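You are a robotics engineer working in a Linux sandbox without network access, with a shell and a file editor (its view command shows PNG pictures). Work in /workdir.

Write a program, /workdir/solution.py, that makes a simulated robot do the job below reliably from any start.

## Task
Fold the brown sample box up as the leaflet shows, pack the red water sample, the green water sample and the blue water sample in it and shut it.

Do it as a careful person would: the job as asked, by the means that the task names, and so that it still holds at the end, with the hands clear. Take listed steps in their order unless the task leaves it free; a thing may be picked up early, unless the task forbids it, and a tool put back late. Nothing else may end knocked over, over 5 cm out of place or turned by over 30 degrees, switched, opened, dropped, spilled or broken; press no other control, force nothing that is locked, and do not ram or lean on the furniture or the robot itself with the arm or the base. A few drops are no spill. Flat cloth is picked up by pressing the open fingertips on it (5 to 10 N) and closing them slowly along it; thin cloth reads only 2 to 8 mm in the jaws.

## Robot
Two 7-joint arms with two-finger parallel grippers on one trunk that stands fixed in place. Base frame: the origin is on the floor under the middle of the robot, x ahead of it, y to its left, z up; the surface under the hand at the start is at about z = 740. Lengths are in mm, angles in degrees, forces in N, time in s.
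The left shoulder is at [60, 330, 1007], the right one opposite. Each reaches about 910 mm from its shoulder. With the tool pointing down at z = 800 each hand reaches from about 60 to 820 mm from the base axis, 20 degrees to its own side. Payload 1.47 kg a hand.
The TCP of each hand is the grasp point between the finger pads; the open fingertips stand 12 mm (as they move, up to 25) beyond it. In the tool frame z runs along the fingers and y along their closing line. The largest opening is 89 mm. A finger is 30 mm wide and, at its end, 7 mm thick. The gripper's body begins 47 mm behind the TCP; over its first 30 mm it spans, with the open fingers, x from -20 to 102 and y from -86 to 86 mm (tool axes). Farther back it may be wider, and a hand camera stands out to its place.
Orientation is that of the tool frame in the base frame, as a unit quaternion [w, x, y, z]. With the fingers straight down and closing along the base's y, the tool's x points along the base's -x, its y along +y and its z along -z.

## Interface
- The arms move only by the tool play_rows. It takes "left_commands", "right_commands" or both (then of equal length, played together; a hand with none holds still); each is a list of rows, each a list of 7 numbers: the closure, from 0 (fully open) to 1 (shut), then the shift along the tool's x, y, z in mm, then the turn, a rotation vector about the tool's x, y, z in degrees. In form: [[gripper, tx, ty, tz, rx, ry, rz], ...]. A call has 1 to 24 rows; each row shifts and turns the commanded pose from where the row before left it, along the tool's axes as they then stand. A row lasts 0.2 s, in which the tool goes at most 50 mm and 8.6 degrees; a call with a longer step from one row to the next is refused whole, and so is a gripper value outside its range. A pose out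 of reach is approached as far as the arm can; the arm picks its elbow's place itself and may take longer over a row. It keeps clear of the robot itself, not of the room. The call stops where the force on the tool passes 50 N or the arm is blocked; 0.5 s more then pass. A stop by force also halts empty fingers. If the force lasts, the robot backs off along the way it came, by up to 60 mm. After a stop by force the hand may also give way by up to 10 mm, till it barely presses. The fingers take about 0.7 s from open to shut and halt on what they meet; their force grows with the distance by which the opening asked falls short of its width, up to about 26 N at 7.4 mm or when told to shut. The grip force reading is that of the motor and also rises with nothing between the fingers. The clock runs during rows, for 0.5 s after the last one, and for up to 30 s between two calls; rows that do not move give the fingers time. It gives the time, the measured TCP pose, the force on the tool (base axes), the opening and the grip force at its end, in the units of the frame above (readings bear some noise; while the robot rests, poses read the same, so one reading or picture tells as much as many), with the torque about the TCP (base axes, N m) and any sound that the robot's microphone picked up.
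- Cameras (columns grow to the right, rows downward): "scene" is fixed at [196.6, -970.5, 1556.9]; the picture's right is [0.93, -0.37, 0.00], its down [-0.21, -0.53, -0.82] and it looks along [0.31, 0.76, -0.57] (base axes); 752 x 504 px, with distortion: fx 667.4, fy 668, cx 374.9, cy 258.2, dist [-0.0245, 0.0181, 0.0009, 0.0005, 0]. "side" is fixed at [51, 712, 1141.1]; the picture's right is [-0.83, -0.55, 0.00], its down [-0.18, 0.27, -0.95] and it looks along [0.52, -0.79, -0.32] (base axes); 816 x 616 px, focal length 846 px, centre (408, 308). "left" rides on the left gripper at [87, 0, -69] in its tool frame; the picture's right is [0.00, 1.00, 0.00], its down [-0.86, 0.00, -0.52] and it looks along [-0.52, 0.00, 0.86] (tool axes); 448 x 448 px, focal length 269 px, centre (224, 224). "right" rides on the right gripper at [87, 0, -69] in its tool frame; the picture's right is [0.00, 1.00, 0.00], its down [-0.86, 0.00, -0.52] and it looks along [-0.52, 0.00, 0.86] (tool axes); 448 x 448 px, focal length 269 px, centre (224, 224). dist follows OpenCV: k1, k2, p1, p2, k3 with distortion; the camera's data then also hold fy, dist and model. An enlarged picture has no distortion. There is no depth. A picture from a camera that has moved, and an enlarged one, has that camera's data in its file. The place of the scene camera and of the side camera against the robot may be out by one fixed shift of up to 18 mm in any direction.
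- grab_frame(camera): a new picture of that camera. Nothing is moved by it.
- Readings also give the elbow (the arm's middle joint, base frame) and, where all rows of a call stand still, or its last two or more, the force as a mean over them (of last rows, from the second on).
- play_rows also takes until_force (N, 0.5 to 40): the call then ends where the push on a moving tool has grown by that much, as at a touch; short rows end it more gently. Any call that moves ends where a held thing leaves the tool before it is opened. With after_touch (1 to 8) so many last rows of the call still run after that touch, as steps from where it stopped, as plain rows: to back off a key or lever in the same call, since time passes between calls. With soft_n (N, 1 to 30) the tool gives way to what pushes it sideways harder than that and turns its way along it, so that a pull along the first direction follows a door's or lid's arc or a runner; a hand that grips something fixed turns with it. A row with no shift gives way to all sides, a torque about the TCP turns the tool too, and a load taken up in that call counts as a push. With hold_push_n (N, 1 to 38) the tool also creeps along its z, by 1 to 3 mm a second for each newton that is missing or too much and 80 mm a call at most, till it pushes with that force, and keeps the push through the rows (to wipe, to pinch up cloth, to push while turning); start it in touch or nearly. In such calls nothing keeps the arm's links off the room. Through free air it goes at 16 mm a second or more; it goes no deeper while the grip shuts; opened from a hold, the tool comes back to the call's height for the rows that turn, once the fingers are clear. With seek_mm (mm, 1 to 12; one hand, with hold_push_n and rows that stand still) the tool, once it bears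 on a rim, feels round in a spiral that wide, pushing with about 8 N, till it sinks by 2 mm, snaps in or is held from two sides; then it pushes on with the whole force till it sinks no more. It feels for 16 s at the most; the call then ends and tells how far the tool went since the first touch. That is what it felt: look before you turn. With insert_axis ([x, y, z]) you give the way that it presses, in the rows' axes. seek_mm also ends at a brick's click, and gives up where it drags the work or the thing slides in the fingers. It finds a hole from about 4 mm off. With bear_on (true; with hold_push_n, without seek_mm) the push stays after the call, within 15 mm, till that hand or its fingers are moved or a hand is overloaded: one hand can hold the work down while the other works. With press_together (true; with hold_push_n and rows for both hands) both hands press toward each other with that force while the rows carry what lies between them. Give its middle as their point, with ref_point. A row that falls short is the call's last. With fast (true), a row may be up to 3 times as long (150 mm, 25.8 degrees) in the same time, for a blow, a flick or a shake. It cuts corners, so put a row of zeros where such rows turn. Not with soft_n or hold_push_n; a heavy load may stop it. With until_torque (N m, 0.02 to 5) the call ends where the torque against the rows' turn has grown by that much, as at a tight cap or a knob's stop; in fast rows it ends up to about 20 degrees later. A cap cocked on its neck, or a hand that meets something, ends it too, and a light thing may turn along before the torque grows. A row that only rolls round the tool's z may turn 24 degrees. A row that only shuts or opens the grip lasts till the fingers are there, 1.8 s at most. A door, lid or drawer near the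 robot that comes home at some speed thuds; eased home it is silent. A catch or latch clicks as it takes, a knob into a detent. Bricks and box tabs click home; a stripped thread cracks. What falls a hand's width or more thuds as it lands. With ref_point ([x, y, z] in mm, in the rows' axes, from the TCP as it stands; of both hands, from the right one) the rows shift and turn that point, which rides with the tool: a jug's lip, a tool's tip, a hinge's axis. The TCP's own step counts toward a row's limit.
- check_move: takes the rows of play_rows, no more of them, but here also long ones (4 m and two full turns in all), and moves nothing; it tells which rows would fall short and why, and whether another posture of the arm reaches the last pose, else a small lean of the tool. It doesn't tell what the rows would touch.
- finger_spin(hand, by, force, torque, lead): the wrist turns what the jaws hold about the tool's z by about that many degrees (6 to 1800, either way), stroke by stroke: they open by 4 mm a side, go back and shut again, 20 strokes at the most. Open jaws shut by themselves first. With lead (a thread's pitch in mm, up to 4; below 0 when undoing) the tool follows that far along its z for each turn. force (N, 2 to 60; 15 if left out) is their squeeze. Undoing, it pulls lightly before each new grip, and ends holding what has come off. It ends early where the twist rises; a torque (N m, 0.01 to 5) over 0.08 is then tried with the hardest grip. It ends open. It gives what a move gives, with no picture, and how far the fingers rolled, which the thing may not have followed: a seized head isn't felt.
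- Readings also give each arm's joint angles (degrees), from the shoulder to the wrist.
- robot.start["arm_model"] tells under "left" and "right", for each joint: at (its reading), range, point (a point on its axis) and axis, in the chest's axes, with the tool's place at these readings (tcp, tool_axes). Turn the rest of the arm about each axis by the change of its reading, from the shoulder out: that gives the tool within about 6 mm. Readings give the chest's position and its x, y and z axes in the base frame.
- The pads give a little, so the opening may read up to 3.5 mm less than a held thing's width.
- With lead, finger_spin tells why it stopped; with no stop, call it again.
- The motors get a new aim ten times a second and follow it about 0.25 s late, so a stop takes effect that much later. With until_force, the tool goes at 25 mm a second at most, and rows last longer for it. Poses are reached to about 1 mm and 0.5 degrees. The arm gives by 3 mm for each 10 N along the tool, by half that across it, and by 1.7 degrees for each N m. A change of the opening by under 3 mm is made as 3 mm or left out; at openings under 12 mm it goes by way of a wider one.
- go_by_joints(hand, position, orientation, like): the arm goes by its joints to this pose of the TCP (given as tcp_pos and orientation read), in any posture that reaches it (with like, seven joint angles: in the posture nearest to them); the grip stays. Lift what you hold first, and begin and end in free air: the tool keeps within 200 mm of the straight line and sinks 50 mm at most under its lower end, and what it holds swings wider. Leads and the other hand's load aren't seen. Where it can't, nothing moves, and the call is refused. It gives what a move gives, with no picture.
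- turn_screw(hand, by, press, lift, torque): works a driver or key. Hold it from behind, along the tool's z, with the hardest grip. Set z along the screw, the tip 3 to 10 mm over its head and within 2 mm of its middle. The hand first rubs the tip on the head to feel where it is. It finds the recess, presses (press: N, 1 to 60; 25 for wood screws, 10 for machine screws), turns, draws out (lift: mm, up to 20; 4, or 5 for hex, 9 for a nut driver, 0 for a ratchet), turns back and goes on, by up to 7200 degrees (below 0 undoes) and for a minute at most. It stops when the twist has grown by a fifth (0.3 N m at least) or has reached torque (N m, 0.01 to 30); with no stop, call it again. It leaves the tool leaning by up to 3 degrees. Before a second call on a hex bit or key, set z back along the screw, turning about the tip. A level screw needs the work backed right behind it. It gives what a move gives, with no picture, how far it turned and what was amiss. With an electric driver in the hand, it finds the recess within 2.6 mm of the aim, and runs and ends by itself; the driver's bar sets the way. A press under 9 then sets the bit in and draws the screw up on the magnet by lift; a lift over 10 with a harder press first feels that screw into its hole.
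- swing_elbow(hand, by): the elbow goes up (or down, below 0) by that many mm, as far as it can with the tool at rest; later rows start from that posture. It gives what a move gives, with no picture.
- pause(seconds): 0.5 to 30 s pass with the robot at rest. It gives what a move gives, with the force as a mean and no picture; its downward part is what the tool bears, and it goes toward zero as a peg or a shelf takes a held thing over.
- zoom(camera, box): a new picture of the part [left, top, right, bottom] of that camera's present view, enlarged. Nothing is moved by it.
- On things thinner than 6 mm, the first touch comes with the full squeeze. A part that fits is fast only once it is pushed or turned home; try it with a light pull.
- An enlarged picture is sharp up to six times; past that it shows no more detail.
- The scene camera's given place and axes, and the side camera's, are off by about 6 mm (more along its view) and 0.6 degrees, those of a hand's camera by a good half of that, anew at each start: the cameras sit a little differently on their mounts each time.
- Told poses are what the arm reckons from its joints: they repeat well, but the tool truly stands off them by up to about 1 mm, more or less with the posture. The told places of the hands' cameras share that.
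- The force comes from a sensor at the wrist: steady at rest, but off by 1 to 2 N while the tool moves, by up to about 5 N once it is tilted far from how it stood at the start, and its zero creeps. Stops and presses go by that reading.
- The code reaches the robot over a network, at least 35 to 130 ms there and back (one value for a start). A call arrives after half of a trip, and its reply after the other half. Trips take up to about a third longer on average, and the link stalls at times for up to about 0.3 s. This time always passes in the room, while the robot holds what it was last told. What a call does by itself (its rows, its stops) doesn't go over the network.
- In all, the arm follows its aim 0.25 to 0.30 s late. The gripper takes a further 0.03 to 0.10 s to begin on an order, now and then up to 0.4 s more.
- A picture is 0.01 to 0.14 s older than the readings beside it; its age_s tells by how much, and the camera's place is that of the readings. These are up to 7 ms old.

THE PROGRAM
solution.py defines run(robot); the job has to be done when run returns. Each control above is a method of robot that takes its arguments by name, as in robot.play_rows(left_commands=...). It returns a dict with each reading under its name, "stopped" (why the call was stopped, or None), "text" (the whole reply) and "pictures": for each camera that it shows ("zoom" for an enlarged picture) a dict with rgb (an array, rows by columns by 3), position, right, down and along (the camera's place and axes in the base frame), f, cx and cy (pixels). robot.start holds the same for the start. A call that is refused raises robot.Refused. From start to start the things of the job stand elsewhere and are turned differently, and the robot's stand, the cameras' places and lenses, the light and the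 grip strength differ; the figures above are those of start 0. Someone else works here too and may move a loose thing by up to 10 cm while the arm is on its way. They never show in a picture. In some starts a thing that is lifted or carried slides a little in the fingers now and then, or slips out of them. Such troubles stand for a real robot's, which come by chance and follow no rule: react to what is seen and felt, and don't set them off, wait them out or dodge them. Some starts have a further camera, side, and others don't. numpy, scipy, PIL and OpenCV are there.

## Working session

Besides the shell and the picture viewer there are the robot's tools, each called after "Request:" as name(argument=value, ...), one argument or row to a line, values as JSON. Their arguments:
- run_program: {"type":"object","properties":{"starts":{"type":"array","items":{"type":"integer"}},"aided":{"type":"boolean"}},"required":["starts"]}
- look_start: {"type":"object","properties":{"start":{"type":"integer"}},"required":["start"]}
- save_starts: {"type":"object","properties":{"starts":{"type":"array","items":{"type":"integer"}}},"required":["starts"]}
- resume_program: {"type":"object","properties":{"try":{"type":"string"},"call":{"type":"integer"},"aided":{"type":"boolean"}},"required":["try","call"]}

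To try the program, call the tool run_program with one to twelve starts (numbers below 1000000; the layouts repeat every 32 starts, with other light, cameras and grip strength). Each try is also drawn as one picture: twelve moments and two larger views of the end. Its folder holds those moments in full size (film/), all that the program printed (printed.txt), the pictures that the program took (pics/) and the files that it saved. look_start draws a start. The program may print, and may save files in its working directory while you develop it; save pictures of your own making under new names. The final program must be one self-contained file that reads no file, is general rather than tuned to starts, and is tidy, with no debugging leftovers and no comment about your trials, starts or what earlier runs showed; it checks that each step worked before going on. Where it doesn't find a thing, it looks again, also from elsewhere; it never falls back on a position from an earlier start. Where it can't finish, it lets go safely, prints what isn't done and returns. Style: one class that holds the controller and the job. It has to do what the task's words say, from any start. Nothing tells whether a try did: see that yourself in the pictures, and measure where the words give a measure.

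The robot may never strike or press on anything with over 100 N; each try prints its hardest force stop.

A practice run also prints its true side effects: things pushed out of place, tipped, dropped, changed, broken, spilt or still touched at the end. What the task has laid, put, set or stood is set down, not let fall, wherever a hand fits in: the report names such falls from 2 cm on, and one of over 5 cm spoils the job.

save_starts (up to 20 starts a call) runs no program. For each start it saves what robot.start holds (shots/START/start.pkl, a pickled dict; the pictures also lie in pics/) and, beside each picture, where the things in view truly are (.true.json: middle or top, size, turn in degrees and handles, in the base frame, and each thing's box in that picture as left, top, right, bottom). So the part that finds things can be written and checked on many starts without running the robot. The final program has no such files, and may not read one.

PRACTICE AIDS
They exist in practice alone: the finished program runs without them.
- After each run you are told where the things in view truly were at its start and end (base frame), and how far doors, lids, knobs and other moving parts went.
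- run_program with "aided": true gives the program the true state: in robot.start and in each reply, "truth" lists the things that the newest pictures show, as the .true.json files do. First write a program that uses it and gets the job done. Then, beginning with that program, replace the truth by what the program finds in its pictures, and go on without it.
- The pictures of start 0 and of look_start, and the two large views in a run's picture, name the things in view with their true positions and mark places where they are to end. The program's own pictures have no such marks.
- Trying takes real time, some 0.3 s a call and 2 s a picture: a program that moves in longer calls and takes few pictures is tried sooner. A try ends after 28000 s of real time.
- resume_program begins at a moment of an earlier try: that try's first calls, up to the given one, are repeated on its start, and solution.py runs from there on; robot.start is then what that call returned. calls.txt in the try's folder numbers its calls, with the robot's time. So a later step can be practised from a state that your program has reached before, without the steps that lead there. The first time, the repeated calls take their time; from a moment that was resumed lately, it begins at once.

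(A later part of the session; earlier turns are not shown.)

```bash
cd /workdir && sed -n 108,135p src/10_arms.py; cat src/20_box.py src/30_fold.py
```

```text
    def settle(self, hands):
        """In free air the readings show the true commanded pose; tells whether that is where it was meant to be."""
        there = True
        for hand in hands:
            (point, axes, _), (aim, aim_axes, _) = self.pose(hand), self.aim[hand]
            if np.linalg.norm(point - aim) > 1.5 or np.linalg.norm(turn_of(axes.T @ aim_axes)) > 0.8:
                self.resync(hand)
                there = False
        return there

    # ---- Kinematics, for choosing how to hold the hands. ----

    def forward(self, hand, joints):
        """TCP, tool axes, joint points and joint axes for a batch of joint angles."""
        model = self.model[hand]
        count = len(joints)
        rotation, shift = np.tile(self.chest[1], (count, 1, 1)), np.tile(self.chest[0], (count, 1))
        points, axes = [], []
        for k in range(7):
            point, axis = vec(*model["point"][k]), unit(model["axis"][k])
            points.append(rotation @ point + shift)
            axes.append(rotation @ axis)
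            rotation = rotation @ turn(np.outer(joints[:, k] - model["at"][k], axis))
            shift = points[-1] - rotation @ point
        return (rotation @ vec(*model["tcp"]) + shift, rotation @ np.array(model["tool_axes"]).T,
                np.stack(points, 1), np.stack(axes, 1))

    def inverse(self, hand, poses):

    # ---- The box as it stands. ----

    def at(self, x, y, z=0.0):
        """A point of the box frame in the base frame."""
        return vec(*self.centre, self.table) + self.way(x, y, z)

    def way(self, x, y, z=0.0):
        return x * level(self.yaw) + y * level(self.yaw + 90) + z * UP

    def frames(self, angles=None):
        """For each panel, the rotation and shift that take it from the flat blank to its place in the base frame."""
        angles = {**self.angles, **(angles or {})}
        bends = turn([vec(out[1], -out[0], 0) * angles.get(name, 0.0) for name, (_, _, out, _) in PANELS.items()])
        frames = {None: (turn(self.yaw * UP), self.at(0, 0, CARD / 2))}
        for (name, (parent, crease, _, _)), bend in zip(PANELS.items(), bends):
            (rotation, shift), pivot = frames[parent], vec(*crease, 0)
            frames[name] = rotation @ bend, shift + rotation @ (pivot - bend @ pivot)
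        return np.array([frames[name][0] for name in PANELS]), np.array([frames[name][1] for name in PANELS])

    def placed(self, panels, points, angles=None):
        """Where points of the numbered panels of the flat blank are now."""
        rotations, shifts = self.frames(angles)
        return np.einsum("nij,...nj->...ni", rotations[panels], points) + shifts[panels]

    def folded(self, name, x, y, angles=None):
        return self.placed([NAMES.index(name)], vec(x, y, 0)[None], angles)[0]

    def box_balls(self, over=10.0):
        """Small balls along the edges of the panels that stand off the table."""
        points = self.placed(RIM_PANEL, RIM_POINT)
        points = np.vstack([points[points[:, 2] > self.table + over], vec(0, 0, 0)])
        return np.column_stack([points, np.full(len(points), 2.0)])

    def has_side_up(self):
        return any(self.angles.get(f"{side} side", 0.0) > 60 for side in SIDES)

    def headroom(self):
        """A height over the table at which a hand passes over everything on it."""
        return max(70.0, self.placed(RIM_PANEL, RIM_POINT)[:, 2].max() - self.table + 22)

    def outline(self):
        """The corners of the box as seen from above, a convex polygon."""
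        return cv2.convexHull(self.placed(RIM_PANEL, RIM_POINT)[:, :2].astype(np.float32))[:, 0]

    @contextmanager
    def supposing(self, place=None, angles=None):
        """For planning: as if the box stood at `place` (x, y, yaw), folded to `angles`."""
        true = self.centre, self.yaw, self.angles, dict(self.samples)
        if place is not None:
            self.centre, self.yaw = vec(*place[:2]), place[2]
        self.angles = {**self.angles, **(angles or {})}
        try:
            yield
        finally:
            self.centre, self.yaw, self.angles, self.samples = true

    # ---- Folding: one hand bears on the blank while the other works. ----

    @staticmethod
    def step(options, holds, force, work, helps=None, held=None):
        """A step: the working hand's options, the poses from which the other hand may bear down with `force`, and
        `work(hand, option's index)`. `helps` lists for each option how the other hand may join in at its end;
        that hand then holds only during the first `held` poses."""
        return SimpleNamespace(options=options, holds=holds, force=force, work=work, helps=helps, held=held)

    def step_for(self, name):
        s = SIDES.get(name.split()[0])
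        if name.endswith("side"):
            return self.raise_panel(name, 163.0, 12.0, [self.at(-s * x, 0) for x in (60, 45, 30)])
        if name.endswith("wing"):
            return self.raise_panel(name, 165.0, 8.0, [self.at(-s * x, 186) for x in (60, 45, 30)])
        if name == "flap":
            return self.raise_panel(name, 100.0, 8.0, [self.at(0, y) for y in (128, 140)])
        if name.endswith("ear"):
            return self.fold_ear(name)
        return {"inner wall": self.crease_inner, "front wall": self.raise_front, "wall top": self.latch_front,
                "back wall": self.raise_lid, "lid": self.shut_lid}[name]()

    @staticmethod
    def tip_pose(point, away, lean, camera, opening=0.0):
        """The hand, leaning `away`, with the lowest edge of its tips at `point`."""
        corner = (FINGER_HALF if camera % 180 == 0 else FINGER_THICK) * (cos(lean) * away - sin(lean) * UP) * (lean > 0)
        return grip_pose(point - corner, tool_axes(heading(away) + camera, lean * away), opening)

    def hold_options(self, points, away, leans=(0, 20, 40), cameras=(0, 90, 180, 270), openings=(0.0,)):
        """Poses just over the given points of the blank, leaning `away` more or less; open tips must both come down."""
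        return [[self.tip_pose(point + (CARD + 4.0) * UP, away, lean, camera, opening)]
                for point, lean, camera, opening in itertools.product(points, leans, cameras, openings)
                if not (opening and lean and camera % 180)]

    # A lane is the upright plane in which a hand works: (point under the crease, way out to the edge, hand's axes).

    @staticmethod
    def lanes(crease, out):
        """The hand may have its camera to either side."""
        return [(crease, out, tool_axes(heading(out) + camera)) for camera in (90, 270)]

    @staticmethod
    def pad_pose(lane, u, z, lean=6.0, opening=70.0):
        """The open hand, leaning outwards, with the lower end of its outer pad at (u, z)."""
        crease, out, axes = lane
        tilt = turn(np.cross(UP, lean * out))
        low = (FINGER_HALF - 3.0) * abs(axes[2, 0]) * (tilt @ UP)
        return grip_pose(crease + u * out + z * UP + low, tilt @ axes, opening, out)

    def push_pose(self, lane, lengths, angles, lean, opening, inset=10.0):
        """The outer pad behind a row of panels at the given angles, its tip `inset` short of the free edge."""
        def along(angle):
            return vec(cos(angle), sin(angle))

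        slopes = np.cumsum(angles)
        face = max(slopes[-1], 90.0 - lean)
        edge = CARD / 2 * (along(90) + along(slopes[-1] - 90)) + sum(n * along(a) for n, a in zip(lengths, slopes))
        normal = along(face - 90)
        clear = -min(normal @ (across * along(-lean) + up * along(90 - lean)) for across, up in ((0, 1.4), (2, 0), (7, 0)))
        snug = np.interp(slopes[-1], [40, 70], [2.0, 0.0]) * along(slopes[-1])
        return self.pad_pose(lane, *(edge - snug - inset * along(face) + clear * normal), lean, opening)

    @staticmethod
    def stages(table, steps):
        """Values between the rows of a table, changing by at most `steps` at a time."""
        table = np.array(table, float)
        rows = [table[0]]
        for a, b in zip(table, table[1:]):
            rows += list(np.linspace(a, b, int(np.ceil(np.max(np.abs(b - a) / steps))) + 1)[1:])
        return rows

    def catch_edge(self, hand, lane, reach, clear=7.0, grip=12.0, stops=()):
        """Lifts a flat panel by the pad's friction on its edge; returns the lane, corrected by what was felt.
        The push on the edge is set to `grip` anew after the rows given as `stops`."""
        crease, out, axes = lane
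        for _ in range(3):
            self.move(hand, [self.pad_pose(lane, reach + clear, 5)])
            if not self.touch(hand, -9 * UP, 2.0):
                raise Trouble("there is no table beside the edge of the card")
            floor = self.pose(hand)[0][2] - self.pad_pose(lane, 0, 0)[0][2]
            if abs(floor + crease[2] - self.table) > 2.5:
                self.table = crease[2] + floor
            floor += 0.8 if floor < -0.7 else -0.4
            free, depth = self.force(hand), 4.5
            for _ in range(5):
                self.move(hand, [self.pad_pose(lane, reach - depth, floor)], 3.0)
                push = (self.force(hand) - free) @ out
                if push > BITE - 2.0:
                    break
                depth += 0.7 * (BITE - push)
            edge = (self.pose(hand)[0] - self.pad_pose(lane, 0, 0)[0]) @ out
            give = np.clip((edge - reach + depth) / max(push, 1.0), 0.5, 1.0)
            more = 0.0
            for angles in np.split(np.arange(5.0, 46.0, 5.0), stops):
                lifted = []
                for a in angles:
                    load = turn(a * UP) @ vec(np.interp(a, [0, 15], [BITE, grip]) + more, -np.interp(a, [0, 10, 40], [0, 2.5, 4]), 0)
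                    lifted.append(self.pad_pose(lane, edge - reach * (1 - cos(a)) - give * load[0],
                                                floor + reach * sin(a) - GIVE_ALONG * load[1]))
                self.stroke(hand, lifted)
                more += np.clip(grip - (self.force(hand) - free) @ (cos(a) * out + sin(a) * UP), -4, 4)
            if (self.force(hand) - free) @ out > 1.8:
                return crease + (edge - reach + 1.6) * out + floor * UP, out, axes
            self.move(hand, [self.pad_pose(lane, reach + clear + 3, 0.7 * reach + 4)], 12.0)
        raise Trouble("the edge of the card cannot be lifted")

    def push_panel(self, hand, lane, reach, track):
        """Lets a lifted edge go, brings the pad down outside it and in behind it, and pushes it along the track."""
        point, axes, opening = track[0]
        self.move(hand, [self.pad_pose(lane, reach + 10, max(0.8 * reach, self.aim[hand][0][2] - self.pad_pose(lane, 0, -3)[0][2]))], 12.0)
        self.move(hand, [(point + 14 * lane[1] + 12 * UP, axes, opening), (point + 10 * lane[1], axes, opening)], 9.0)
        self.move(hand, track[:1], 4.0)
        self.stroke(hand, track[1:])

    def raise_panel(self, name, angle, dwell, hold_points):
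        """Takes a side, a wing or the flap by its edge and holds it bent over to `angle`, since card springs back."""
        _, crease, out, outline = PANELS[name]
        reach, start = max((np.array(outline) - crease) @ out), self.angles.get(name, 0.0)
        lanes = self.lanes(self.at(*crease), self.way(*out))

        def bend(lane):
            table = [(np.degrees(np.arcsin(12.5 / reach)), 15, 70), (50, 18, 60), (100, 18, 30), (angle, 10 if angle < 150 else 4, 30)]
            rows = [row for row in self.stages(table, [8, 6, 10]) if row[0] > min(start, 90) - 25]
            return [self.push_pose(lane, [reach], row[:1], *row[1:]) for row in rows]

        def work(hand, index):
            lane = lanes[index] if start > 20 else self.catch_edge(hand, lanes[index], reach)
            track = bend(lane)
            self.push_panel(hand, lane, reach, track)
            self.wait(dwell)
            self.move(hand, track[:-11:-2], 15.0)

        options = [[self.pad_pose(lane, reach + 7, 60 if start > 20 else 5), self.pad_pose(lane, reach + 14, 14), *bend(lane)[::-7]]
                   for lane in lanes]
        aways = [turn(aside * UP) @ -self.way(*out) for aside in ((0,) if self.has_side_up() else (0, -70, 70))]
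        return self.step(options, [hold for away in aways for hold in self.hold_options(hold_points, away)], HOLD, work)

    def fold_ear(self, name, angle=162.0):
        """Sweeps an ear round its crease until it nearly lies on the side. The finger slides up on it while it
        crosses the tabs' slot, since an ear that is dragged inwards or down catches there."""
        side, end, _ = name.split()
        s, t = SIDES[side], 1 if end == "back" else -1
        slope = 1 / np.tan(np.radians(self.angles[side + " side"]))
        start = min(self.angles.get(name, 0.0), -12.0)
        inward, onward = self.way(-s, 0), self.way(0, t)
        frames = [tool_axes(self.yaw + camera) for camera in (0, 180)]

        def pose(psi, axes, clear=0.0):
            radius, tip = (np.interp(psi, [0, 55, 104, 130, 160], values) for values in ([42, 38, 26, 37, 37], [16, 16, 28, 20, 18]))
            hinge = self.at(s * (HALF_X + (tip - CARD / 2) * slope + clear), t * EAR_HINGE, tip)
            along, normal = cos(psi) * onward + sin(psi) * inward, sin(psi) * onward - cos(psi) * inward
            behind = CARD / 2 + FINGER_HALF * abs(cos(psi)) + FINGER_THICK * abs(sin(psi))
            return grip_pose(hinge + radius * along + behind * normal, axes, 0.0)

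        def work(hand, index):
            self.move(hand, [pose(psi, frames[index]) for psi in np.linspace(start, angle, 14)], 9.0)
            self.wait(2.0)
            self.move(hand, [pose(psi, frames[index]) for psi in np.linspace(angle, 70, 6)], 15.0)

        options = [[pose(start, axes, 14 + 27 * max(slope, 0)), pose(90, axes), pose(angle, axes)] for axes in frames]
        holds = self.hold_options([self.at(0, y) for y in (135, 175, 210)], self.way(0, 1), openings=(80.0, 0.0))
        if t > 0:
            holds += self.hold_options([self.at(0, -35)], self.way(0, -1), openings=(50.0, 0.0))
        return self.step(options, holds, 24.0, work)

    def crease_inner(self):
        """Creases the inner wall alone. The pad slides down on its edge, which keeps the wall top flat on the table."""
        out, reach = self.way(0, -1), 42.0
        lanes = self.lanes(self.at(0, -116.5), out)

        def bend(lane):
            table = [(62, 0, 70, 9), (80, -8, 70, 15), (100, -10, 60, 18), (135, -10, 50, 20), (160, 0, 50, 16)]
            return [self.push_pose(lane, [reach], row[:1], *row[1:]) for row in self.stages(table, [6, 4, 10, 3])]

        def work(hand, index):
            lane = self.catch_edge(hand, lanes[index], reach, grip=17.0, stops=(3, 5))
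            track = bend(lane)
            self.stroke(hand, track)
            self.wait(6.0)
            self.move(hand, [track[-6], self.pad_pose(lane, 5, 24, -8, 60), self.pad_pose(lane, 24, 36, 0)], 12.0)

        options = [[self.pad_pose(lane, reach + 7, 5), *bend(lane)[::-6]] for lane in lanes]
        return self.step(options, self.hold_options([self.at(0, y) for y in (35, 50)], -out), HOLD, work)

    def raise_front(self):
        """Takes the front wall by the creased corner and raises it."""
        out, reach = self.way(0, -1), 51.0
        lanes = self.lanes(self.at(0, -HALF_Y), out)

        def bend(lane):
            return [self.push_pose(lane, [reach], row[:1], *row[1:]) for row in self.stages([(15, 15, 70), (50, 20, 80), (96, 22, 80)], 8.0)]

        def work(hand, index):
            lane = self.catch_edge(hand, lanes[index], reach, clear=24.0)
            track = bend(lane)
            self.push_panel(hand, lane, reach, track)
            self.wait(4.0)
            self.move(hand, track[:2:-2], 15.0)
            self.move(hand, [self.shifted(hand, 15 * out + 25 * UP)], 25.0)

        options = [[self.pad_pose(lane, reach + 24, 5), *bend(lane)[::-5]] for lane in lanes]
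        return self.step(options, self.hold_options([self.at(0, y) for y in (35, 50)], -out), HOLD, work)

    def await_slack(self, hand, pose):
        """Gives card that binds the time to slide, so that the hand gets near the pose without forcing it."""
        for _ in range(4):
            if np.linalg.norm(self.pose(hand)[0] - pose[0]) < 9 and self.pose(hand)[2] < max(pose[2], 7) + 5:
                return
            self.wait(2.0)
        if np.linalg.norm(self.force(hand)) > 22 or self.pose(hand)[2] > pose[2] + 22:
            raise Trouble("the inner wall binds")

    def latch_front(self):
        """Pinches the inner wall against the front wall; the other hand then presses the tabs into their slots."""
        out = self.way(0, -1)
        plans = list(itertools.product(self.lanes(self.at(0, -HALF_Y), out), (-45, 45)))
        tilts = list(itertools.product((50, 90), (20, 35, 50), (0, 90, 180, 270)))

        def pinch(lane, x):
            table = [(40, 22, 20, FULL_OPEN), (20, 26, 28, FULL_OPEN), (1.5, 38, 36, FULL_OPEN), (1.5, 38, 36, 42),
                     (1.5, 30, 30, 40), (1.5, 18, 24, 35), (1.5, 13, 15, 27), (1.5, 12, 6, 16), (1.5, 12, 0, 2)]
            lane = (lane[0] + self.way(x, 0), out, turn(-20.0 * np.sign(x) * out) @ lane[2])
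            track = [self.pad_pose(lane, *row) for row in self.stages(table, [6, 4, 5, 7])]
            return [(track[0][0] + 15 * out + 65 * UP, *track[0][1:]), *track]

        def presses(x):
            return [[self.tip_pose(self.at(-1.2 * x, -64.3 + (0, -2, 2)[self.tab_presses % 3], 56), self.way(-np.sign(x) * sin(aside), cos(aside)), lean, camera)]
                    for aside, lean, camera in tilts]

        def work(hand, index):
            track, presser, self.clicked = pinch(*plans[index]), HANDS[hand == "left"], False
            self.move(hand, track[1:2], 20.0)
            self.stroke(hand, track[2:-12])
            for k in range(-12, 0, 3):
                self.stroke(hand, track[k:][:3])
                self.await_slack(hand, track[k:][2])
            options = presses(plans[index][1])
            margins = vec(*self.beside(presser, options, hand, self.pose(hand)))
            if margins.max() < -3:
                raise Trouble("there is no room for the second hand")
            costs = self.efforts(presser, options) + [(90 - aside) / 4 + 4 * abs(cos(camera)) for aside, _, camera in tilts]
            press = options[np.argmax(np.where(margins > 0, margins - costs, margins - 50))][0]
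            self.travel({presser: press}, 65.0)
            press = press[0] + (self.pose(hand)[0] - track[-1][0]) @ out * out, *press[1:]
            self.move(presser, [press], 10.0)
            free = self.force(presser)
            self.touch(presser, -14 * UP, 3.0)
            for _ in range(10):
                rooms = {presser: SEAT - self.force(presser)[2], hand: 0.6 * SEAT - self.force(hand)[2]}
                if self.clicked or rooms[presser] < 2 or self.pose(presser)[0][2] < press[0][2] - 18:
                    break
                aims = {h: self.shifted(h, -min(3.0, GIVE_ALONG * rooms[h]) * UP) for h in HANDS}
                aims[presser] = aims[presser][0] + 0.3 * ((self.force(presser) - free) @ out) * out, *aims[presser][1:]
                if self.play({h: self.between(self.aim[h], [aims[h]], 2.0) for h in HANDS}):
                    break
            self.stroke(hand, [self.pose(hand)[:2] + (24.0,)] * 5)
            self.move(presser, [press], 12.0)
            self.tab_presses += 1

        options = [[track[0], *track[::-9][::-1]] for track in (pinch(*plan) for plan in plans)]
        helps = [presses(x) for _, x in plans]
        return self.step(options, self.hold_options([self.at(0, y) for y in (35, 50)], -out), HOLD, work, helps)
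```

```bash
cd /workdir && cat src/40_lid.py src/50_samples.py src/60_place.py
```

```text
    # ---- The lid. The holding hand bears on the middle sample. ----

    def lid_holds(self):
        return self.hold_options([self.at(0, -12, SAMPLE)], self.way(0, -1), (50,), (0,))

    def raise_lid(self):
        """Lifts the lid by a wing, then pushes it over so that it stays upright."""
        out = self.way(0, 1)
        rising = self.stages([(8, 3), (30, 9), (90, 12), (90, 45)], 6.0)
        plans = list(itertools.product(SIDES, (0, 180)))
        flat = self.angles.get("back wall", 0.0) + self.angles.get("lid", 0.0) < 21

        def lift(side, camera):
            track = []
            for back, lid in np.linspace((0, 0), (45, 14), 13):
                point = self.folded(f"{side} wing", SIDES[side] * (LID_HALF + 13), 190, {"back wall": back, "lid": lid})
                track.append(grip_pose(point, tool_axes(self.yaw + 90 + camera, (25 - back - lid) * out), 0.0))
            return track

        def push(camera, back, lid, inset=18.0):
            slope = back + lid
            lean = np.interp(slope, [70, 110], [20, 35])
            face = max(slope, 90 - lean)
            corner = self.folded("lid", 0, FLAP_HINGE, {"back wall": back, "lid": lid})
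            point = corner + (2.0 * sin(face) - inset * cos(face)) * out - (CARD / 2 * cos(face) + inset * sin(face)) * UP
            return grip_pose(point + FINGER_HALF * (cos(lean) * out - sin(lean) * UP), tool_axes(self.yaw + 90 + camera, lean * out), 0.0)

        def work(hand, index):
            track = [push(plans[index][1], *row) for row in rising]
            point, axes, opening = track[0]
            if flat:
                lifted = lift(*plans[index])
                self.set_opening(hand, 0.0)
                self.stroke(hand, lifted[1:])
                self.move(hand, lifted[:4:-1])
                self.set_opening(hand, 36.0)
                self.move(hand, [self.shifted(hand, 55 * UP)], 15.0)
                self.move(hand, [(point + 45 * out + 90 * UP, axes, opening), (point + 40 * out, axes, opening)], 20.0)
            self.move(hand, track[:1], 6.0)
            self.stroke(hand, track[1:])
            self.wait(8.0)
            self.move(hand, track[:-14:-2], 20.0)
            self.move(hand, [self.shifted(hand, 30 * out + 30 * UP)])

        options = []
        for plan in plans:
            track, (point, axes, opening) = lift(*plan), push(plan[1], *rising[0])
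            options.append([*[track[0][:2] + (36.0,), *track[4::4]] * flat, (point + 40 * out, axes, opening),
                            *(push(plan[1], *row) for row in rising[::-4])])
        return self.step(options, self.lid_holds(), 14.0, work)

    def clamp_pose(self, camera, back, lid, opening=85.0):
        """The open hand behind the lid: its inner fingertip presses the lid, its outer pad ends behind the back wall."""
        out, slope = self.way(0, 1), back + lid
        hinge = self.folded("lid", 0, LID_HINGE, {"back wall": back})
        along, normal = cos(slope) * out + sin(slope) * UP, sin(slope) * out - cos(slope) * UP
        lean = min(np.interp(slope, [90, 130], [34, 30]), np.degrees(np.arcsin(min(1.0, (14 + 80 * sin(max(slope, 90))) / opening))))
        across = cos(lean) * out - sin(lean) * UP
        clear = CARD / 2 + max(0.0, FINGER_THICK * across @ normal)
        reach = np.interp(slope, [90, 150], [100, 80])
        if slope > 150:
            reach = min(84.0, (self.at(0, HALF_Y + 1.0) - hinge - clear * normal - opening * across) @ out / cos(slope))
        point = hinge + reach * along + clear * normal
        return grip_pose(point, tool_axes(self.yaw + 90 + camera, lean * out), opening, -out)

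    def tuck_pose(self, lid, flap, beyond, lean=8.0):
        """The shut hand in front of the lid, the inner edge of its tip on the flap's outer face or `beyond` it."""
        out, face = self.way(0, 1), 91.0 + lid + flap
        point = self.folded("flap", 0, FLAP_HINGE + 22.0, {"back wall": 91.0, "lid": lid, "flap": flap})
        point = point + (CARD / 2 - beyond) * (sin(face) * out - cos(face) * UP)
        return grip_pose(point - FINGER_HALF * (cos(lean) * out + sin(lean) * UP), tool_axes(self.yaw - 90, -lean * out), 0.0)

    def shut_lid(self):
        """One hand brings the lid down while the other bends the flap in behind the front wall, where it wedges."""
        out, cameras = self.way(0, 1), (90, 270)
        upright, lowered = self.stages([(50, 25), (90, 25), (91, 38)], 5.0), self.stages([(91, 38), (91, 68)], 5.0)
        ready = self.tuck_pose(68, 50, -10)

        def entry(pose, shift):
            return pose[0] + shift * out, *pose[1:]

        def work(hand, index):
            camera, other = cameras[index], HANDS[hand == "left"]
            self.move(hand, [self.clamp_pose(camera, *row) for row in upright], 15.0)
            retreat = [self.tip_pose(self.at(0, y, z), -out, lean, 0) for y, z, lean in ((-15, 40, 50), (-45, 56, 42), (-95, 62, 24))]
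            self.move(other, retreat + [entry(ready, -40)], 25.0)
            self.bearing.discard(other)
            if not self.settle([other]):
                self.move(other, [entry(ready, -40)])
            self.stroke(hand, [self.clamp_pose(camera, *row) for row in lowered[1:]])
            self.move(other, [ready], 15.0)
            self.stroke(other, [self.tuck_pose(68, flap, beyond) for flap, beyond in np.linspace((52, 0), (102, TUCK), 12)])
            for lid, flap in np.linspace((68, 102), (75.5, 97), 4)[1:]:
                if self.play({hand: [self.clamp_pose(camera, 91, lid)], other: [self.tuck_pose(lid, flap, TUCK)]}):
                    raise Trouble("the flap does not go in")
            self.move(other, [self.shifted(other, -15 * out + 3 * UP)], 4.0)
            self.move(other, [self.shifted(other, -30 * out + 40 * UP)], 15.0)
            self.stroke(hand, [self.clamp_pose(camera, 91, lid) for lid in np.linspace(79, 92, 8)])
            self.wait(3.0)
            self.move(hand, [self.shifted(hand, 5 * out + 8 * UP), self.shifted(hand, 10 * out + 70 * UP)], 8.0)

        options = [[entry(self.clamp_pose(camera, *upright[0]), 35),
                    *(self.clamp_pose(camera, *row) for row in ((70, 25), (91, 38), (91, 92), (91, 55), (91, 68)))]
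                   for camera in cameras]
        tucks = [[entry(ready, -40), self.tuck_pose(68, 102, TUCK)]]
        return self.step(options, self.lid_holds(), 14.0, work, [tucks] * 2, held=3)

    # ---- The samples. ----

    def loose_samples(self):
        return [colour for colour in SLOTS if colour not in self.packed]

    def sample_balls(self, colours):
        return np.array([(*(self.samples[colour][0] + k * level(self.samples[colour][1])[:2]), self.table + SAMPLE / 2, 16.0)
                         for colour in colours for k in (-23, 0, 23)]).reshape(-1, 4)

    def holding(self, grip, centre, angle, floor=0.0, opening=None):
        """The pose in which the hand has a lying sample in the given grip: (camera's heading from its axis, lean)."""
        camera, lean = grip
        width = SAMPLE_LENGTH if camera % 180 else SAMPLE
        axes = tool_axes(angle + camera, -lean * level(angle + camera))
        depth = (SAMPLE / 2 - max(9.0, 5 + FINGER_HALF * sin(lean))) / cos(lean)
        point = grip_pose(vec(*centre, self.table + floor + SAMPLE / 2) + depth * axes[:, 2], axes, width)[0]
        return point, axes, width if opening is None else min(width + opening, FULL_OPEN)

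    def choose_carry(self, colour, places, cameras):
        """The best hand, grip and jaw opening to take a sample to one of the places (centre, heading, floor), or None."""
        obstacles = np.vstack([self.box_balls(), self.sample_balls(set(SLOTS) - {colour})])
        for gap, margin in ((24.0, 2.5), (12.0, 2.5), (8.0, 6.0)):
            plans = list(itertools.product(itertools.product(cameras, (0, 20, 35)), range(len(places))))
            options = [[self.holding(grip, *self.samples[colour], opening=gap), self.holding(grip, *places[k])]
                       for grip, k in plans]
            choice = self.choose_one(options, [obstacles - (0, 0, 0, margin)],
                                     [0.15 * lean + 4 * (camera % 180 > 0) + 0.2 * k for (camera, lean), k in plans])
            if choice:
                grip, k = plans[choice.index]
                return choice.hand, grip, gap, places[k]
        return None

    def carry(self, colour, places, cameras=SIDE_GRIP):
        """Takes a sample, after a close look at it, and sets it down on one of the places; tells whether it arrived."""
        for _ in range(4):
            plan = self.choose_carry(colour, places, cameras)
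            if plan is None:
                return False
            hand, grip, gap, place = plan
            other = HANDS[hand == "left"]
            centre, angle = self.samples[colour]
            self.travel({hand: self.holding(grip, centre, angle, opening=30.0), other: self.rest_pose(other)}, self.headroom() + 15)
            sighting = self.sight_sample([self.view(hand)], colour)
            if sighting is None:
                self.find_samples([colour])
                continue
            self.samples[colour] = sighting[0], angle + wrap(2 * (sighting[1] - angle)) / 2
            if np.linalg.norm(self.samples[colour][0] - centre) < 12 and abs(self.samples[colour][1] - angle) < 15:
                break
        else:
            raise Trouble(f"the {colour} sample cannot be seen from close by")
        pick, put = self.holding(grip, *self.samples[colour], opening=gap), self.holding(grip, *place, opening=-8.0)
        self.move(hand, [self.raised(pick, self.headroom())])
        self.move(hand, [pick], 15.0)
        self.set_opening(hand, put[2])
        if self.pose(hand)[2] < put[2] + 3:
            raise Trouble(f"the {colour} sample is not between the fingers")
        self.carrier = hand
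        if not self.set_down(hand, put):
            self.set_down(hand, pick[:2] + put[2:])
            raise Trouble(f"something is in the way of the {colour} sample")
        self.samples[colour] = vec(*place[0]), place[1]
        return True

    def set_down(self, hand, pose):
        """Brings what the hand holds to the pose and lets it go on touch; tells whether it got down so far."""
        self.travel({hand: pose}, self.headroom() - 8, gentle=True)
        if self.pose(hand)[2] < pose[2] + 3:
            raise Trouble("the sample has slipped out")
        if not self.touch(hand, pose[0] - self.aim[hand][0] + 12 * UP, 6.0, 10.0):
            self.touch(hand, -16 * UP, 3.0)
        if self.aim[hand][0][2] > pose[0][2] + 25:
            return False
        self.set_opening(hand, pose[2] + 15)
        self.carrier = None
        self.lift_off([hand])
        return True

    def parking_places(self, colour, path):
        """Places on free table to which a hand can take a sample, clear of the box on its path and of the work on it; or None."""
        with self.supposing(path[-1], dict.fromkeys(PANELS, 0.0)):
            elbow_room = [self.at(x, y)[:2] for x in (-165, 165) for y in (-50, 220)] + [self.at(0, y)[:2] for y in (-200, 320)]
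            keep_out = cv2.convexHull(np.float32([*self.outline(), *elbow_room]))[:, 0]
        spots = MAP[::5, ::5].reshape(-1, 2)
        spots = spots[(self.on_table(spots) > 42) & (spots[:, 0] > 230)]
        gaps = distance.cdist(spots, [self.samples[other][0] for other in SLOTS])
        others = np.delete(gaps, list(SLOTS).index(colour), 1).min(1)
        free = (others > 85) & (outside(self.swept(path), spots) > 48) & (self.off_leaflet(self.on_top(spots)) > 60)
        room = np.min([outside(keep_out, spots), others - 50, self.on_table(spots)], 0)
        scores = np.minimum(room, 70) - 0.02 * np.linalg.norm(spots - self.samples[colour][0], axis=1)
        best = []
        for shoulder, limit in itertools.product(SHOULDERS.values(), (620, 700, 780)):
            reach = np.linalg.norm(spots - shoulder, axis=1)
            score = np.where(free & (room > 0) & (260 < reach) & (reach < limit), scores - 0.2 * np.maximum(reach - 660, 0), -np.inf)
            best.append((score.max(), *spots[np.argmax(score)], heading(spots[np.argmax(score)] - shoulder)))
        for score, x, y, bearing in sorted(set(best), reverse=True):
            places = [(vec(x, y), bearing + angle, 0.0) for angle in (0, 180, 90, 270)]
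            if np.isfinite(score) and self.choose_carry(colour, places, ANY_GRIP):
                return places
        return None

    def park(self, colour, path):
        places = self.parking_places(colour, path)
        if not (places and self.carry(colour, places, ANY_GRIP)):
            raise Trouble(f"the {colour} sample cannot be laid aside")

    def can_park(self, colours, path):
        with self.supposing():
            for colour in colours:
                places = self.parking_places(colour, path)
                if places is None:
                    return False
                self.samples[colour] = places[0][:2]
        return True

    def in_slot(self, colour):
        centre, angle = self.samples[colour]
        across, along = turn(-self.yaw * UP)[:2, :2] @ (centre - self.centre)
        return colour not in self.unseen and abs(across - SLOTS[colour]) < 14 and abs(along - 4) < 22 and abs(cos(angle - self.yaw)) < sin(15)

    def pack(self, colour):
        """Lays a sample into its place in the box, lengthwise from front to back."""
        def places():
            return [(self.at(SLOTS[colour], 4)[:2], self.yaw + end, CARD) for end in (90, -90)]

        if not self.carry(colour, places()):
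            self.park(colour, [None])
            if not self.carry(colour, places()):
                raise Trouble(f"the {colour} sample cannot be brought to the box")

    # ---- Where the box should stand, so that both hands can work on it. ----

    def ease(self, index, place=None):
        """The margin with which the hands could do a step of those to do, with the box at `place`."""
        with self.supposing(place, {panel: angle for name in self.todo[:index] for panel, angle in FOLDS[name][0].items()}):
            choice = self.choose_pair(self.step_for(self.todo[index]))
        return choice.margin if choice else 0.0

    def steps_doable(self, place, margin, first=0):
        return next((k for k in range(first, len(self.todo)) if self.ease(k, place) <= margin), len(self.todo))

    def standing_room(self, place):
        """How far the box's floor lies within the table's edges, and its outline before the leaflet."""
        with self.supposing(place):
            floor = [self.at(x, y) for x in (-HALF_X, HALF_X) for y in (-HALF_Y, HALF_Y)]
            outline = self.outline()
        return vec(self.on_table(floor).min(), self.off_leaflet(self.on_top(outline)).min())

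    def swept(self, path):
        """The convex polygon that the box covers on its way along the path."""
        corners = []
        for place in path:
            with self.supposing(place):
                corners.append(self.outline())
        return cv2.convexHull(np.vstack(corners))[:, 0]

    def in_the_way(self, path):
        """The samples on the table that the box would meet on the path."""
        loose = self.loose_samples()
        gaps = np.full(3 * len(loose), np.inf)
        for place in path[1:]:
            gaps = np.minimum(gaps, outside(self.swept([place]), self.sample_balls(loose)[:, :2]))
        now = outside(self.outline(), self.sample_balls(loose)[:, :2])
        return [colour for colour, near in zip(loose, (gaps < np.minimum(now - 2, 20)).reshape(-1, 3)) if near.any()]

    def drag_tracks(self, path, sides=SIDES):
        """The ways in which a hand can have the box by a standing side all along the path."""
        def grip(side, camera, place, height=16.0, opening=0.0):
            with self.supposing(place):
                return grip_pose(self.at(SIDES[side] * HALF_X, 0, height), tool_axes(self.yaw + camera), 0.0)[:2] + (opening,)

        tracks, lid, opening = [], self.box_balls(over=75.0), 22.0 if self.packed else 50.0
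        for side, camera in itertools.product(sides, (90, 270)):
            descent = np.array([self.arm_balls(grip(side, camera, None, height, opening)) for height in range(16, 180, 20)])
            if self.angles.get(f"{side} side", 0.0) > 60 and gap_between(descent, lid) > 4:
                tracks.append([grip(side, camera, path[0], opening=opening), *(grip(side, camera, place) for place in path)])
        return tracks

    def drag_path(self, goal):
        """A path on which the box can be slid to the goal: turning first, meanwhile or last; or None."""
        start = vec(*self.centre, self.yaw)
        goal = vec(*goal[:2], self.yaw + wrap(goal[2] - self.yaw))
        least, paths = np.minimum(self.standing_room(start) - 3, 10), []
        for corner in ((start + goal) / 2, vec(*goal[:2], start[2]), vec(*start[:2], goal[2])):
            path = self.stages([start, corner, goal], [12, 12, 4])
            if all((self.standing_room(place) > least).all() for place in path[::2]):
                paths.append((len(self.in_the_way(path[::-3][::-1])), len(paths), path))
        for _, _, path in sorted(paths):
            if self.choose_one(self.drag_tracks([path[0], *path[::-5][::-1]])) and self.can_park(self.in_the_way(path), path):
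                return path
        return None

    def better_place(self):
        """The path to a place at which more of the next steps can be done than here, as many as possible; or None."""
        ranked = []
        for place in itertools.product(range(380, 621, 30), range(-210, 151, 30), range(-180, 180, 30)):
            swing = abs(wrap(place[2] - self.yaw))
            if swing < 135 and (self.standing_room(place) > (15, 20)).all():
                crowd = len(self.in_the_way([None, place]))
                ranked.append((np.linalg.norm(place[:2] - self.centre) / 60 + swing / 30 + 2 * crowd, place))
        best, most, hard = None, self.steps_doable(None, 2.0), []
        for _, place in sorted(ranked):
            if most == len(self.todo):
                break
            failed = next((k for k in dict.fromkeys([*hard, *range(most, -1, -1)]) if self.ease(k, place) <= 5.0), None)
            if failed is not None:
                hard = [failed] + [k for k in hard if k != failed][:2]
            elif path := self.drag_path(place):
                best, most = path, self.steps_doable(place, 5.0, most + 1)
        return best

    def drag(self, path, sides=SIDES):
        """Clears the way, takes the box by a standing side and slides it along the path. The side is left upright."""
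        for colour in self.in_the_way(path):
            self.park(colour, path)
        tracks = self.drag_tracks(path, sides)
        choice = self.choose_one(tracks)
        if choice is None:
            raise Trouble("no hand can slide the box")
        hand, other, before = choice.hand, HANDS[choice.hand == "left"], vec(*self.centre, self.yaw)
        self.hover({hand: tracks[choice.index][0], other: self.rest_pose(other)}, [hand])
        track = self.drag_tracks(path + np.linspace(vec(*self.centre, self.yaw) - before, 0, len(path)), sides)[choice.index]
        self.move(hand, track[:1], 15.0)
        self.set_opening(hand, 0.0)
        self.stroke(hand, track[2:])
        self.wait(8.0)
        self.set_opening(hand, track[0][2])
        self.centre, self.yaw = path[-1][:2], path[-1][2]
        self.lift_off([hand])

    def square_sides(self):
        """Holds each side upright for a while: on a side that leans out, the ear stands in the inner wall's way."""
        for side in SIDES:
            path = np.tile((*self.centre, self.yaw), (2, 1))
            if self.choose_one(self.drag_tracks(path, [side])):
                self.drag(path, [side])
```

```bash
cd /workdir && cat src/70_job.py src/90_run.py
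```

```text
    # ---- Finding things, and the job itself. ----

    def look(self, viewpoint, spot=None, height=300.0):
        """Both hands' views of a spot (the middle of the box, unless given) from high above."""
        ahead, aside, spin = VIEWPOINTS[viewpoint % len(VIEWPOINTS)]
        x, y = np.clip(self.outline().mean(0) if spot is None else spot, (400, -130), (560, 130))
        goals = {hand: (vec(x + ahead, y - s * aside, self.table + height + 15), tool_axes(-s * spin), FULL_OPEN)
                 for hand, s in SIDES.items()}
        with suppress(Trouble):
            self.travel(goals)
            if self.untwist(HANDS):
                self.travel(goals)
            self.raise_elbows()
        return [self.view(hand) for hand in HANDS]

    def note_samples(self, views, colours):
        """Notes where the views show these samples; returns those that they don't show."""
        sightings = {colour: self.sight_sample(views, colour) for colour in colours}
        self.samples.update({colour: sighting for colour, sighting in sightings.items() if sighting})
        return [colour for colour in colours if not sightings[colour]]

    def find_samples(self, colours):
        """Looks from one place after another until the samples are found."""
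        spots = [self.samples[colours[0]][0]] * 3 if colours[0] in self.samples else []
        for viewpoint, spot in enumerate(spots + [(560, 130), (560, -130), (400, 130), (400, -130)] * 2):
            colours = self.note_samples(self.look(viewpoint, spot), colours)
            if not colours:
                return
        raise Trouble(f"the {colours[0]} sample cannot be found")

    def survey(self):
        """Finds the blank, the samples, the table's edges and the leaflet."""
        views = [self.view(hand, self.robot.start["pictures"][hand]) for hand in HANDS]
        for spot in ((500, -30), (540, 60), (460, -100)):
            for viewpoint in (1, 2, 0):
                views += self.look(viewpoint, spot, 320.0)
            self.mounts = {hand: np.zeros(6) for hand in HANDS}
            self.search_box(views, range(0, 360, 4))
            if self.fit_box(views, calibrate=True) > 0.7:
                break
            views = []
        else:
            raise Trouble("the blank cannot be found")
        missing = self.note_samples(views, list(SLOTS))
        edges = [self.edge_cells(view) for view in views]
        self.find_table(edges)
        self.find_leaflet(edges)
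        if missing:
            self.find_samples(missing)

    def hover(self, goals, hands):
        """Brings the hands over their goals and makes sure, by a close look, that the box is still where it was."""
        self.travel(goals)
        centre, yaw = self.centre, self.yaw
        with self.supposing():
            there = self.fit_box([self.view(hand) for hand in hands]) > 0.3 and self.is_near(centre, yaw, 4.0)
        if not there:
            self.check_box()
            if not self.is_near(centre, yaw, 8.0):
                raise Trouble("the box has been moved")
            self.travel(goals)

    def is_near(self, centre, yaw, tolerance):
        return np.linalg.norm(self.centre - centre) < tolerance and abs(wrap(self.yaw - yaw)) < 0.4 * tolerance

    def check_box(self, guesses=({},), satisfied=lambda: True):
        """Measures the box and the samples, and looks from more places while the result does not satisfy."""
        views = []
        for viewpoint in range(6):
            views += self.look(viewpoint)
            if not self.locate_box(views, guesses, range(-60, 61, 4) if viewpoint < 2 else range(0, 360, 4)):
                views = []
                continue
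            self.unseen = self.note_samples(views, self.loose_samples())
            if satisfied() or len(views) > 5:
                return
        raise Trouble("the box cannot be found")

    def make_way(self):
        """Slides the box to where more of the next steps can be done, if there is such a place."""
        path = self.has_side_up() and self.better_place()
        if path:
            self.drag(path)
            self.check_box()

    def fold(self, name):
        """One try at the next step."""
        if self.ease(0) <= 2.0:
            self.make_way()
        if name == "wall top":
            self.square_sides()
        step = self.step_for(name)
        choice = self.choose_pair(step)
        if choice is None:
            raise Trouble(f"the hands cannot both reach the {name}")
        for colour in self.loose_samples():
            if gap_between(choice.balls, self.sample_balls([colour])) < 6 or outside(self.outline(), [self.samples[colour][0]]) < 0:
                self.park(colour, [None])
        self.hover({choice.worker: step.options[choice.index][0], choice.holder: step.holds[choice.hold][0]}, HANDS)
        step = self.step_for(name)
        hold = step.holds[choice.hold][0]
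        self.move(choice.holder, [hold], 30.0)
        self.bear_down(choice.holder, step.force)
        self.centre = self.centre + 0.5 * (self.pose(choice.holder)[0] - hold[0])[:2]
        step = self.step_for(name)
        self.move(choice.worker, step.options[choice.index][:1], 30.0)
        step.work(choice.worker, choice.index)
        with self.supposing(None, FOLDS[name][0]):
            height = self.headroom()
        self.lift_off(HANDS, max(height, self.headroom()))

    def is_folded(self, name):
        """Looks whether a step is done. A front wall that stands, although its tabs did not click, is pressed once more."""
        goal, least = FOLDS[name]

        def bent():
            return sum(map(self.angles.get, goal)) > least

        self.check_box([goal, {crease: self.angles.get(crease, 0.0) for crease in goal}], bent)
        if name == "wall top" and bent():
            if not self.clicked and self.tab_presses < 2:
                return False
            self.angles.update(LOCKED)
        return bent()

    def let_go(self):
        """Sets down what is carried, opens what is shut on something and lifts both hands clear."""
        for hand in HANDS:
            self.resync(hand)
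            if hand == self.carrier and self.pose(hand)[2] > self.aim[hand][2] + 3:
                self.touch(hand, (self.table + 10 - self.aim[hand][0][2]) * UP, 3.0, 4.0)
            if hand not in self.bearing and self.reading[hand + "_gripper_force"] > 8:
                self.set_opening(hand, min(self.pose(hand)[2] + 14, FULL_OPEN))
        self.carrier = None
        for hand in sorted(HANDS, key=self.bearing.__contains__):
            self.lift_off([hand])

    def insist(self, what, attempt, done):
        """Tries until a look shows that it is done."""
        for _ in range(4):
            try:
                attempt()
            except (Trouble, self.robot.Refused) as trouble:
                print(f"While trying to {what}: {trouble}.")
                self.let_go()
            if done():
                return
        raise Trouble(f"could not {what}")

    def do_job(self):
        self.survey()
        if self.ease(1) > self.ease(0):
            self.todo[:2] = self.todo[1::-1]
        self.go_on()

    def go_on(self):
        while self.todo:
            name = self.todo[0]
            if len(self.todo) == len(FOLDS) - 1 or name == "back wall":
                self.insist("slide the box", self.make_way, lambda: True)
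            for colour in self.loose_samples() if name == "back wall" else ():
                self.insist(f"pack the {colour} sample", lambda: self.pack(colour), lambda: self.is_packed(colour))
                self.packed.add(colour)
            self.insist(f"fold the {name}", lambda: self.fold(name), lambda: self.is_folded(name))
            self.todo.pop(0)

    def is_packed(self, colour):
        self.check_box(satisfied=lambda: self.in_slot(colour))
        return self.in_slot(colour)

    def run(self):
        try:
            self.do_job()
            print("The box is folded, packed and shut.")
        except (Trouble, self.robot.Refused) as trouble:
            undone = [f"folding the {name}" for name in self.todo] + [f"packing the {colour} sample" for colour in self.loose_samples()]
            print(f"Stopped: {trouble}. Not done: {', '.join(undone)}.")
        try:
            self.let_go()
            self.travel({hand: self.rest_pose(hand) for hand in HANDS})
        except (Trouble, self.robot.Refused) as trouble:
            print(f"The hands stay where they are: {trouble}.")


def run(robot):
    BoxPacker(robot).run()
```

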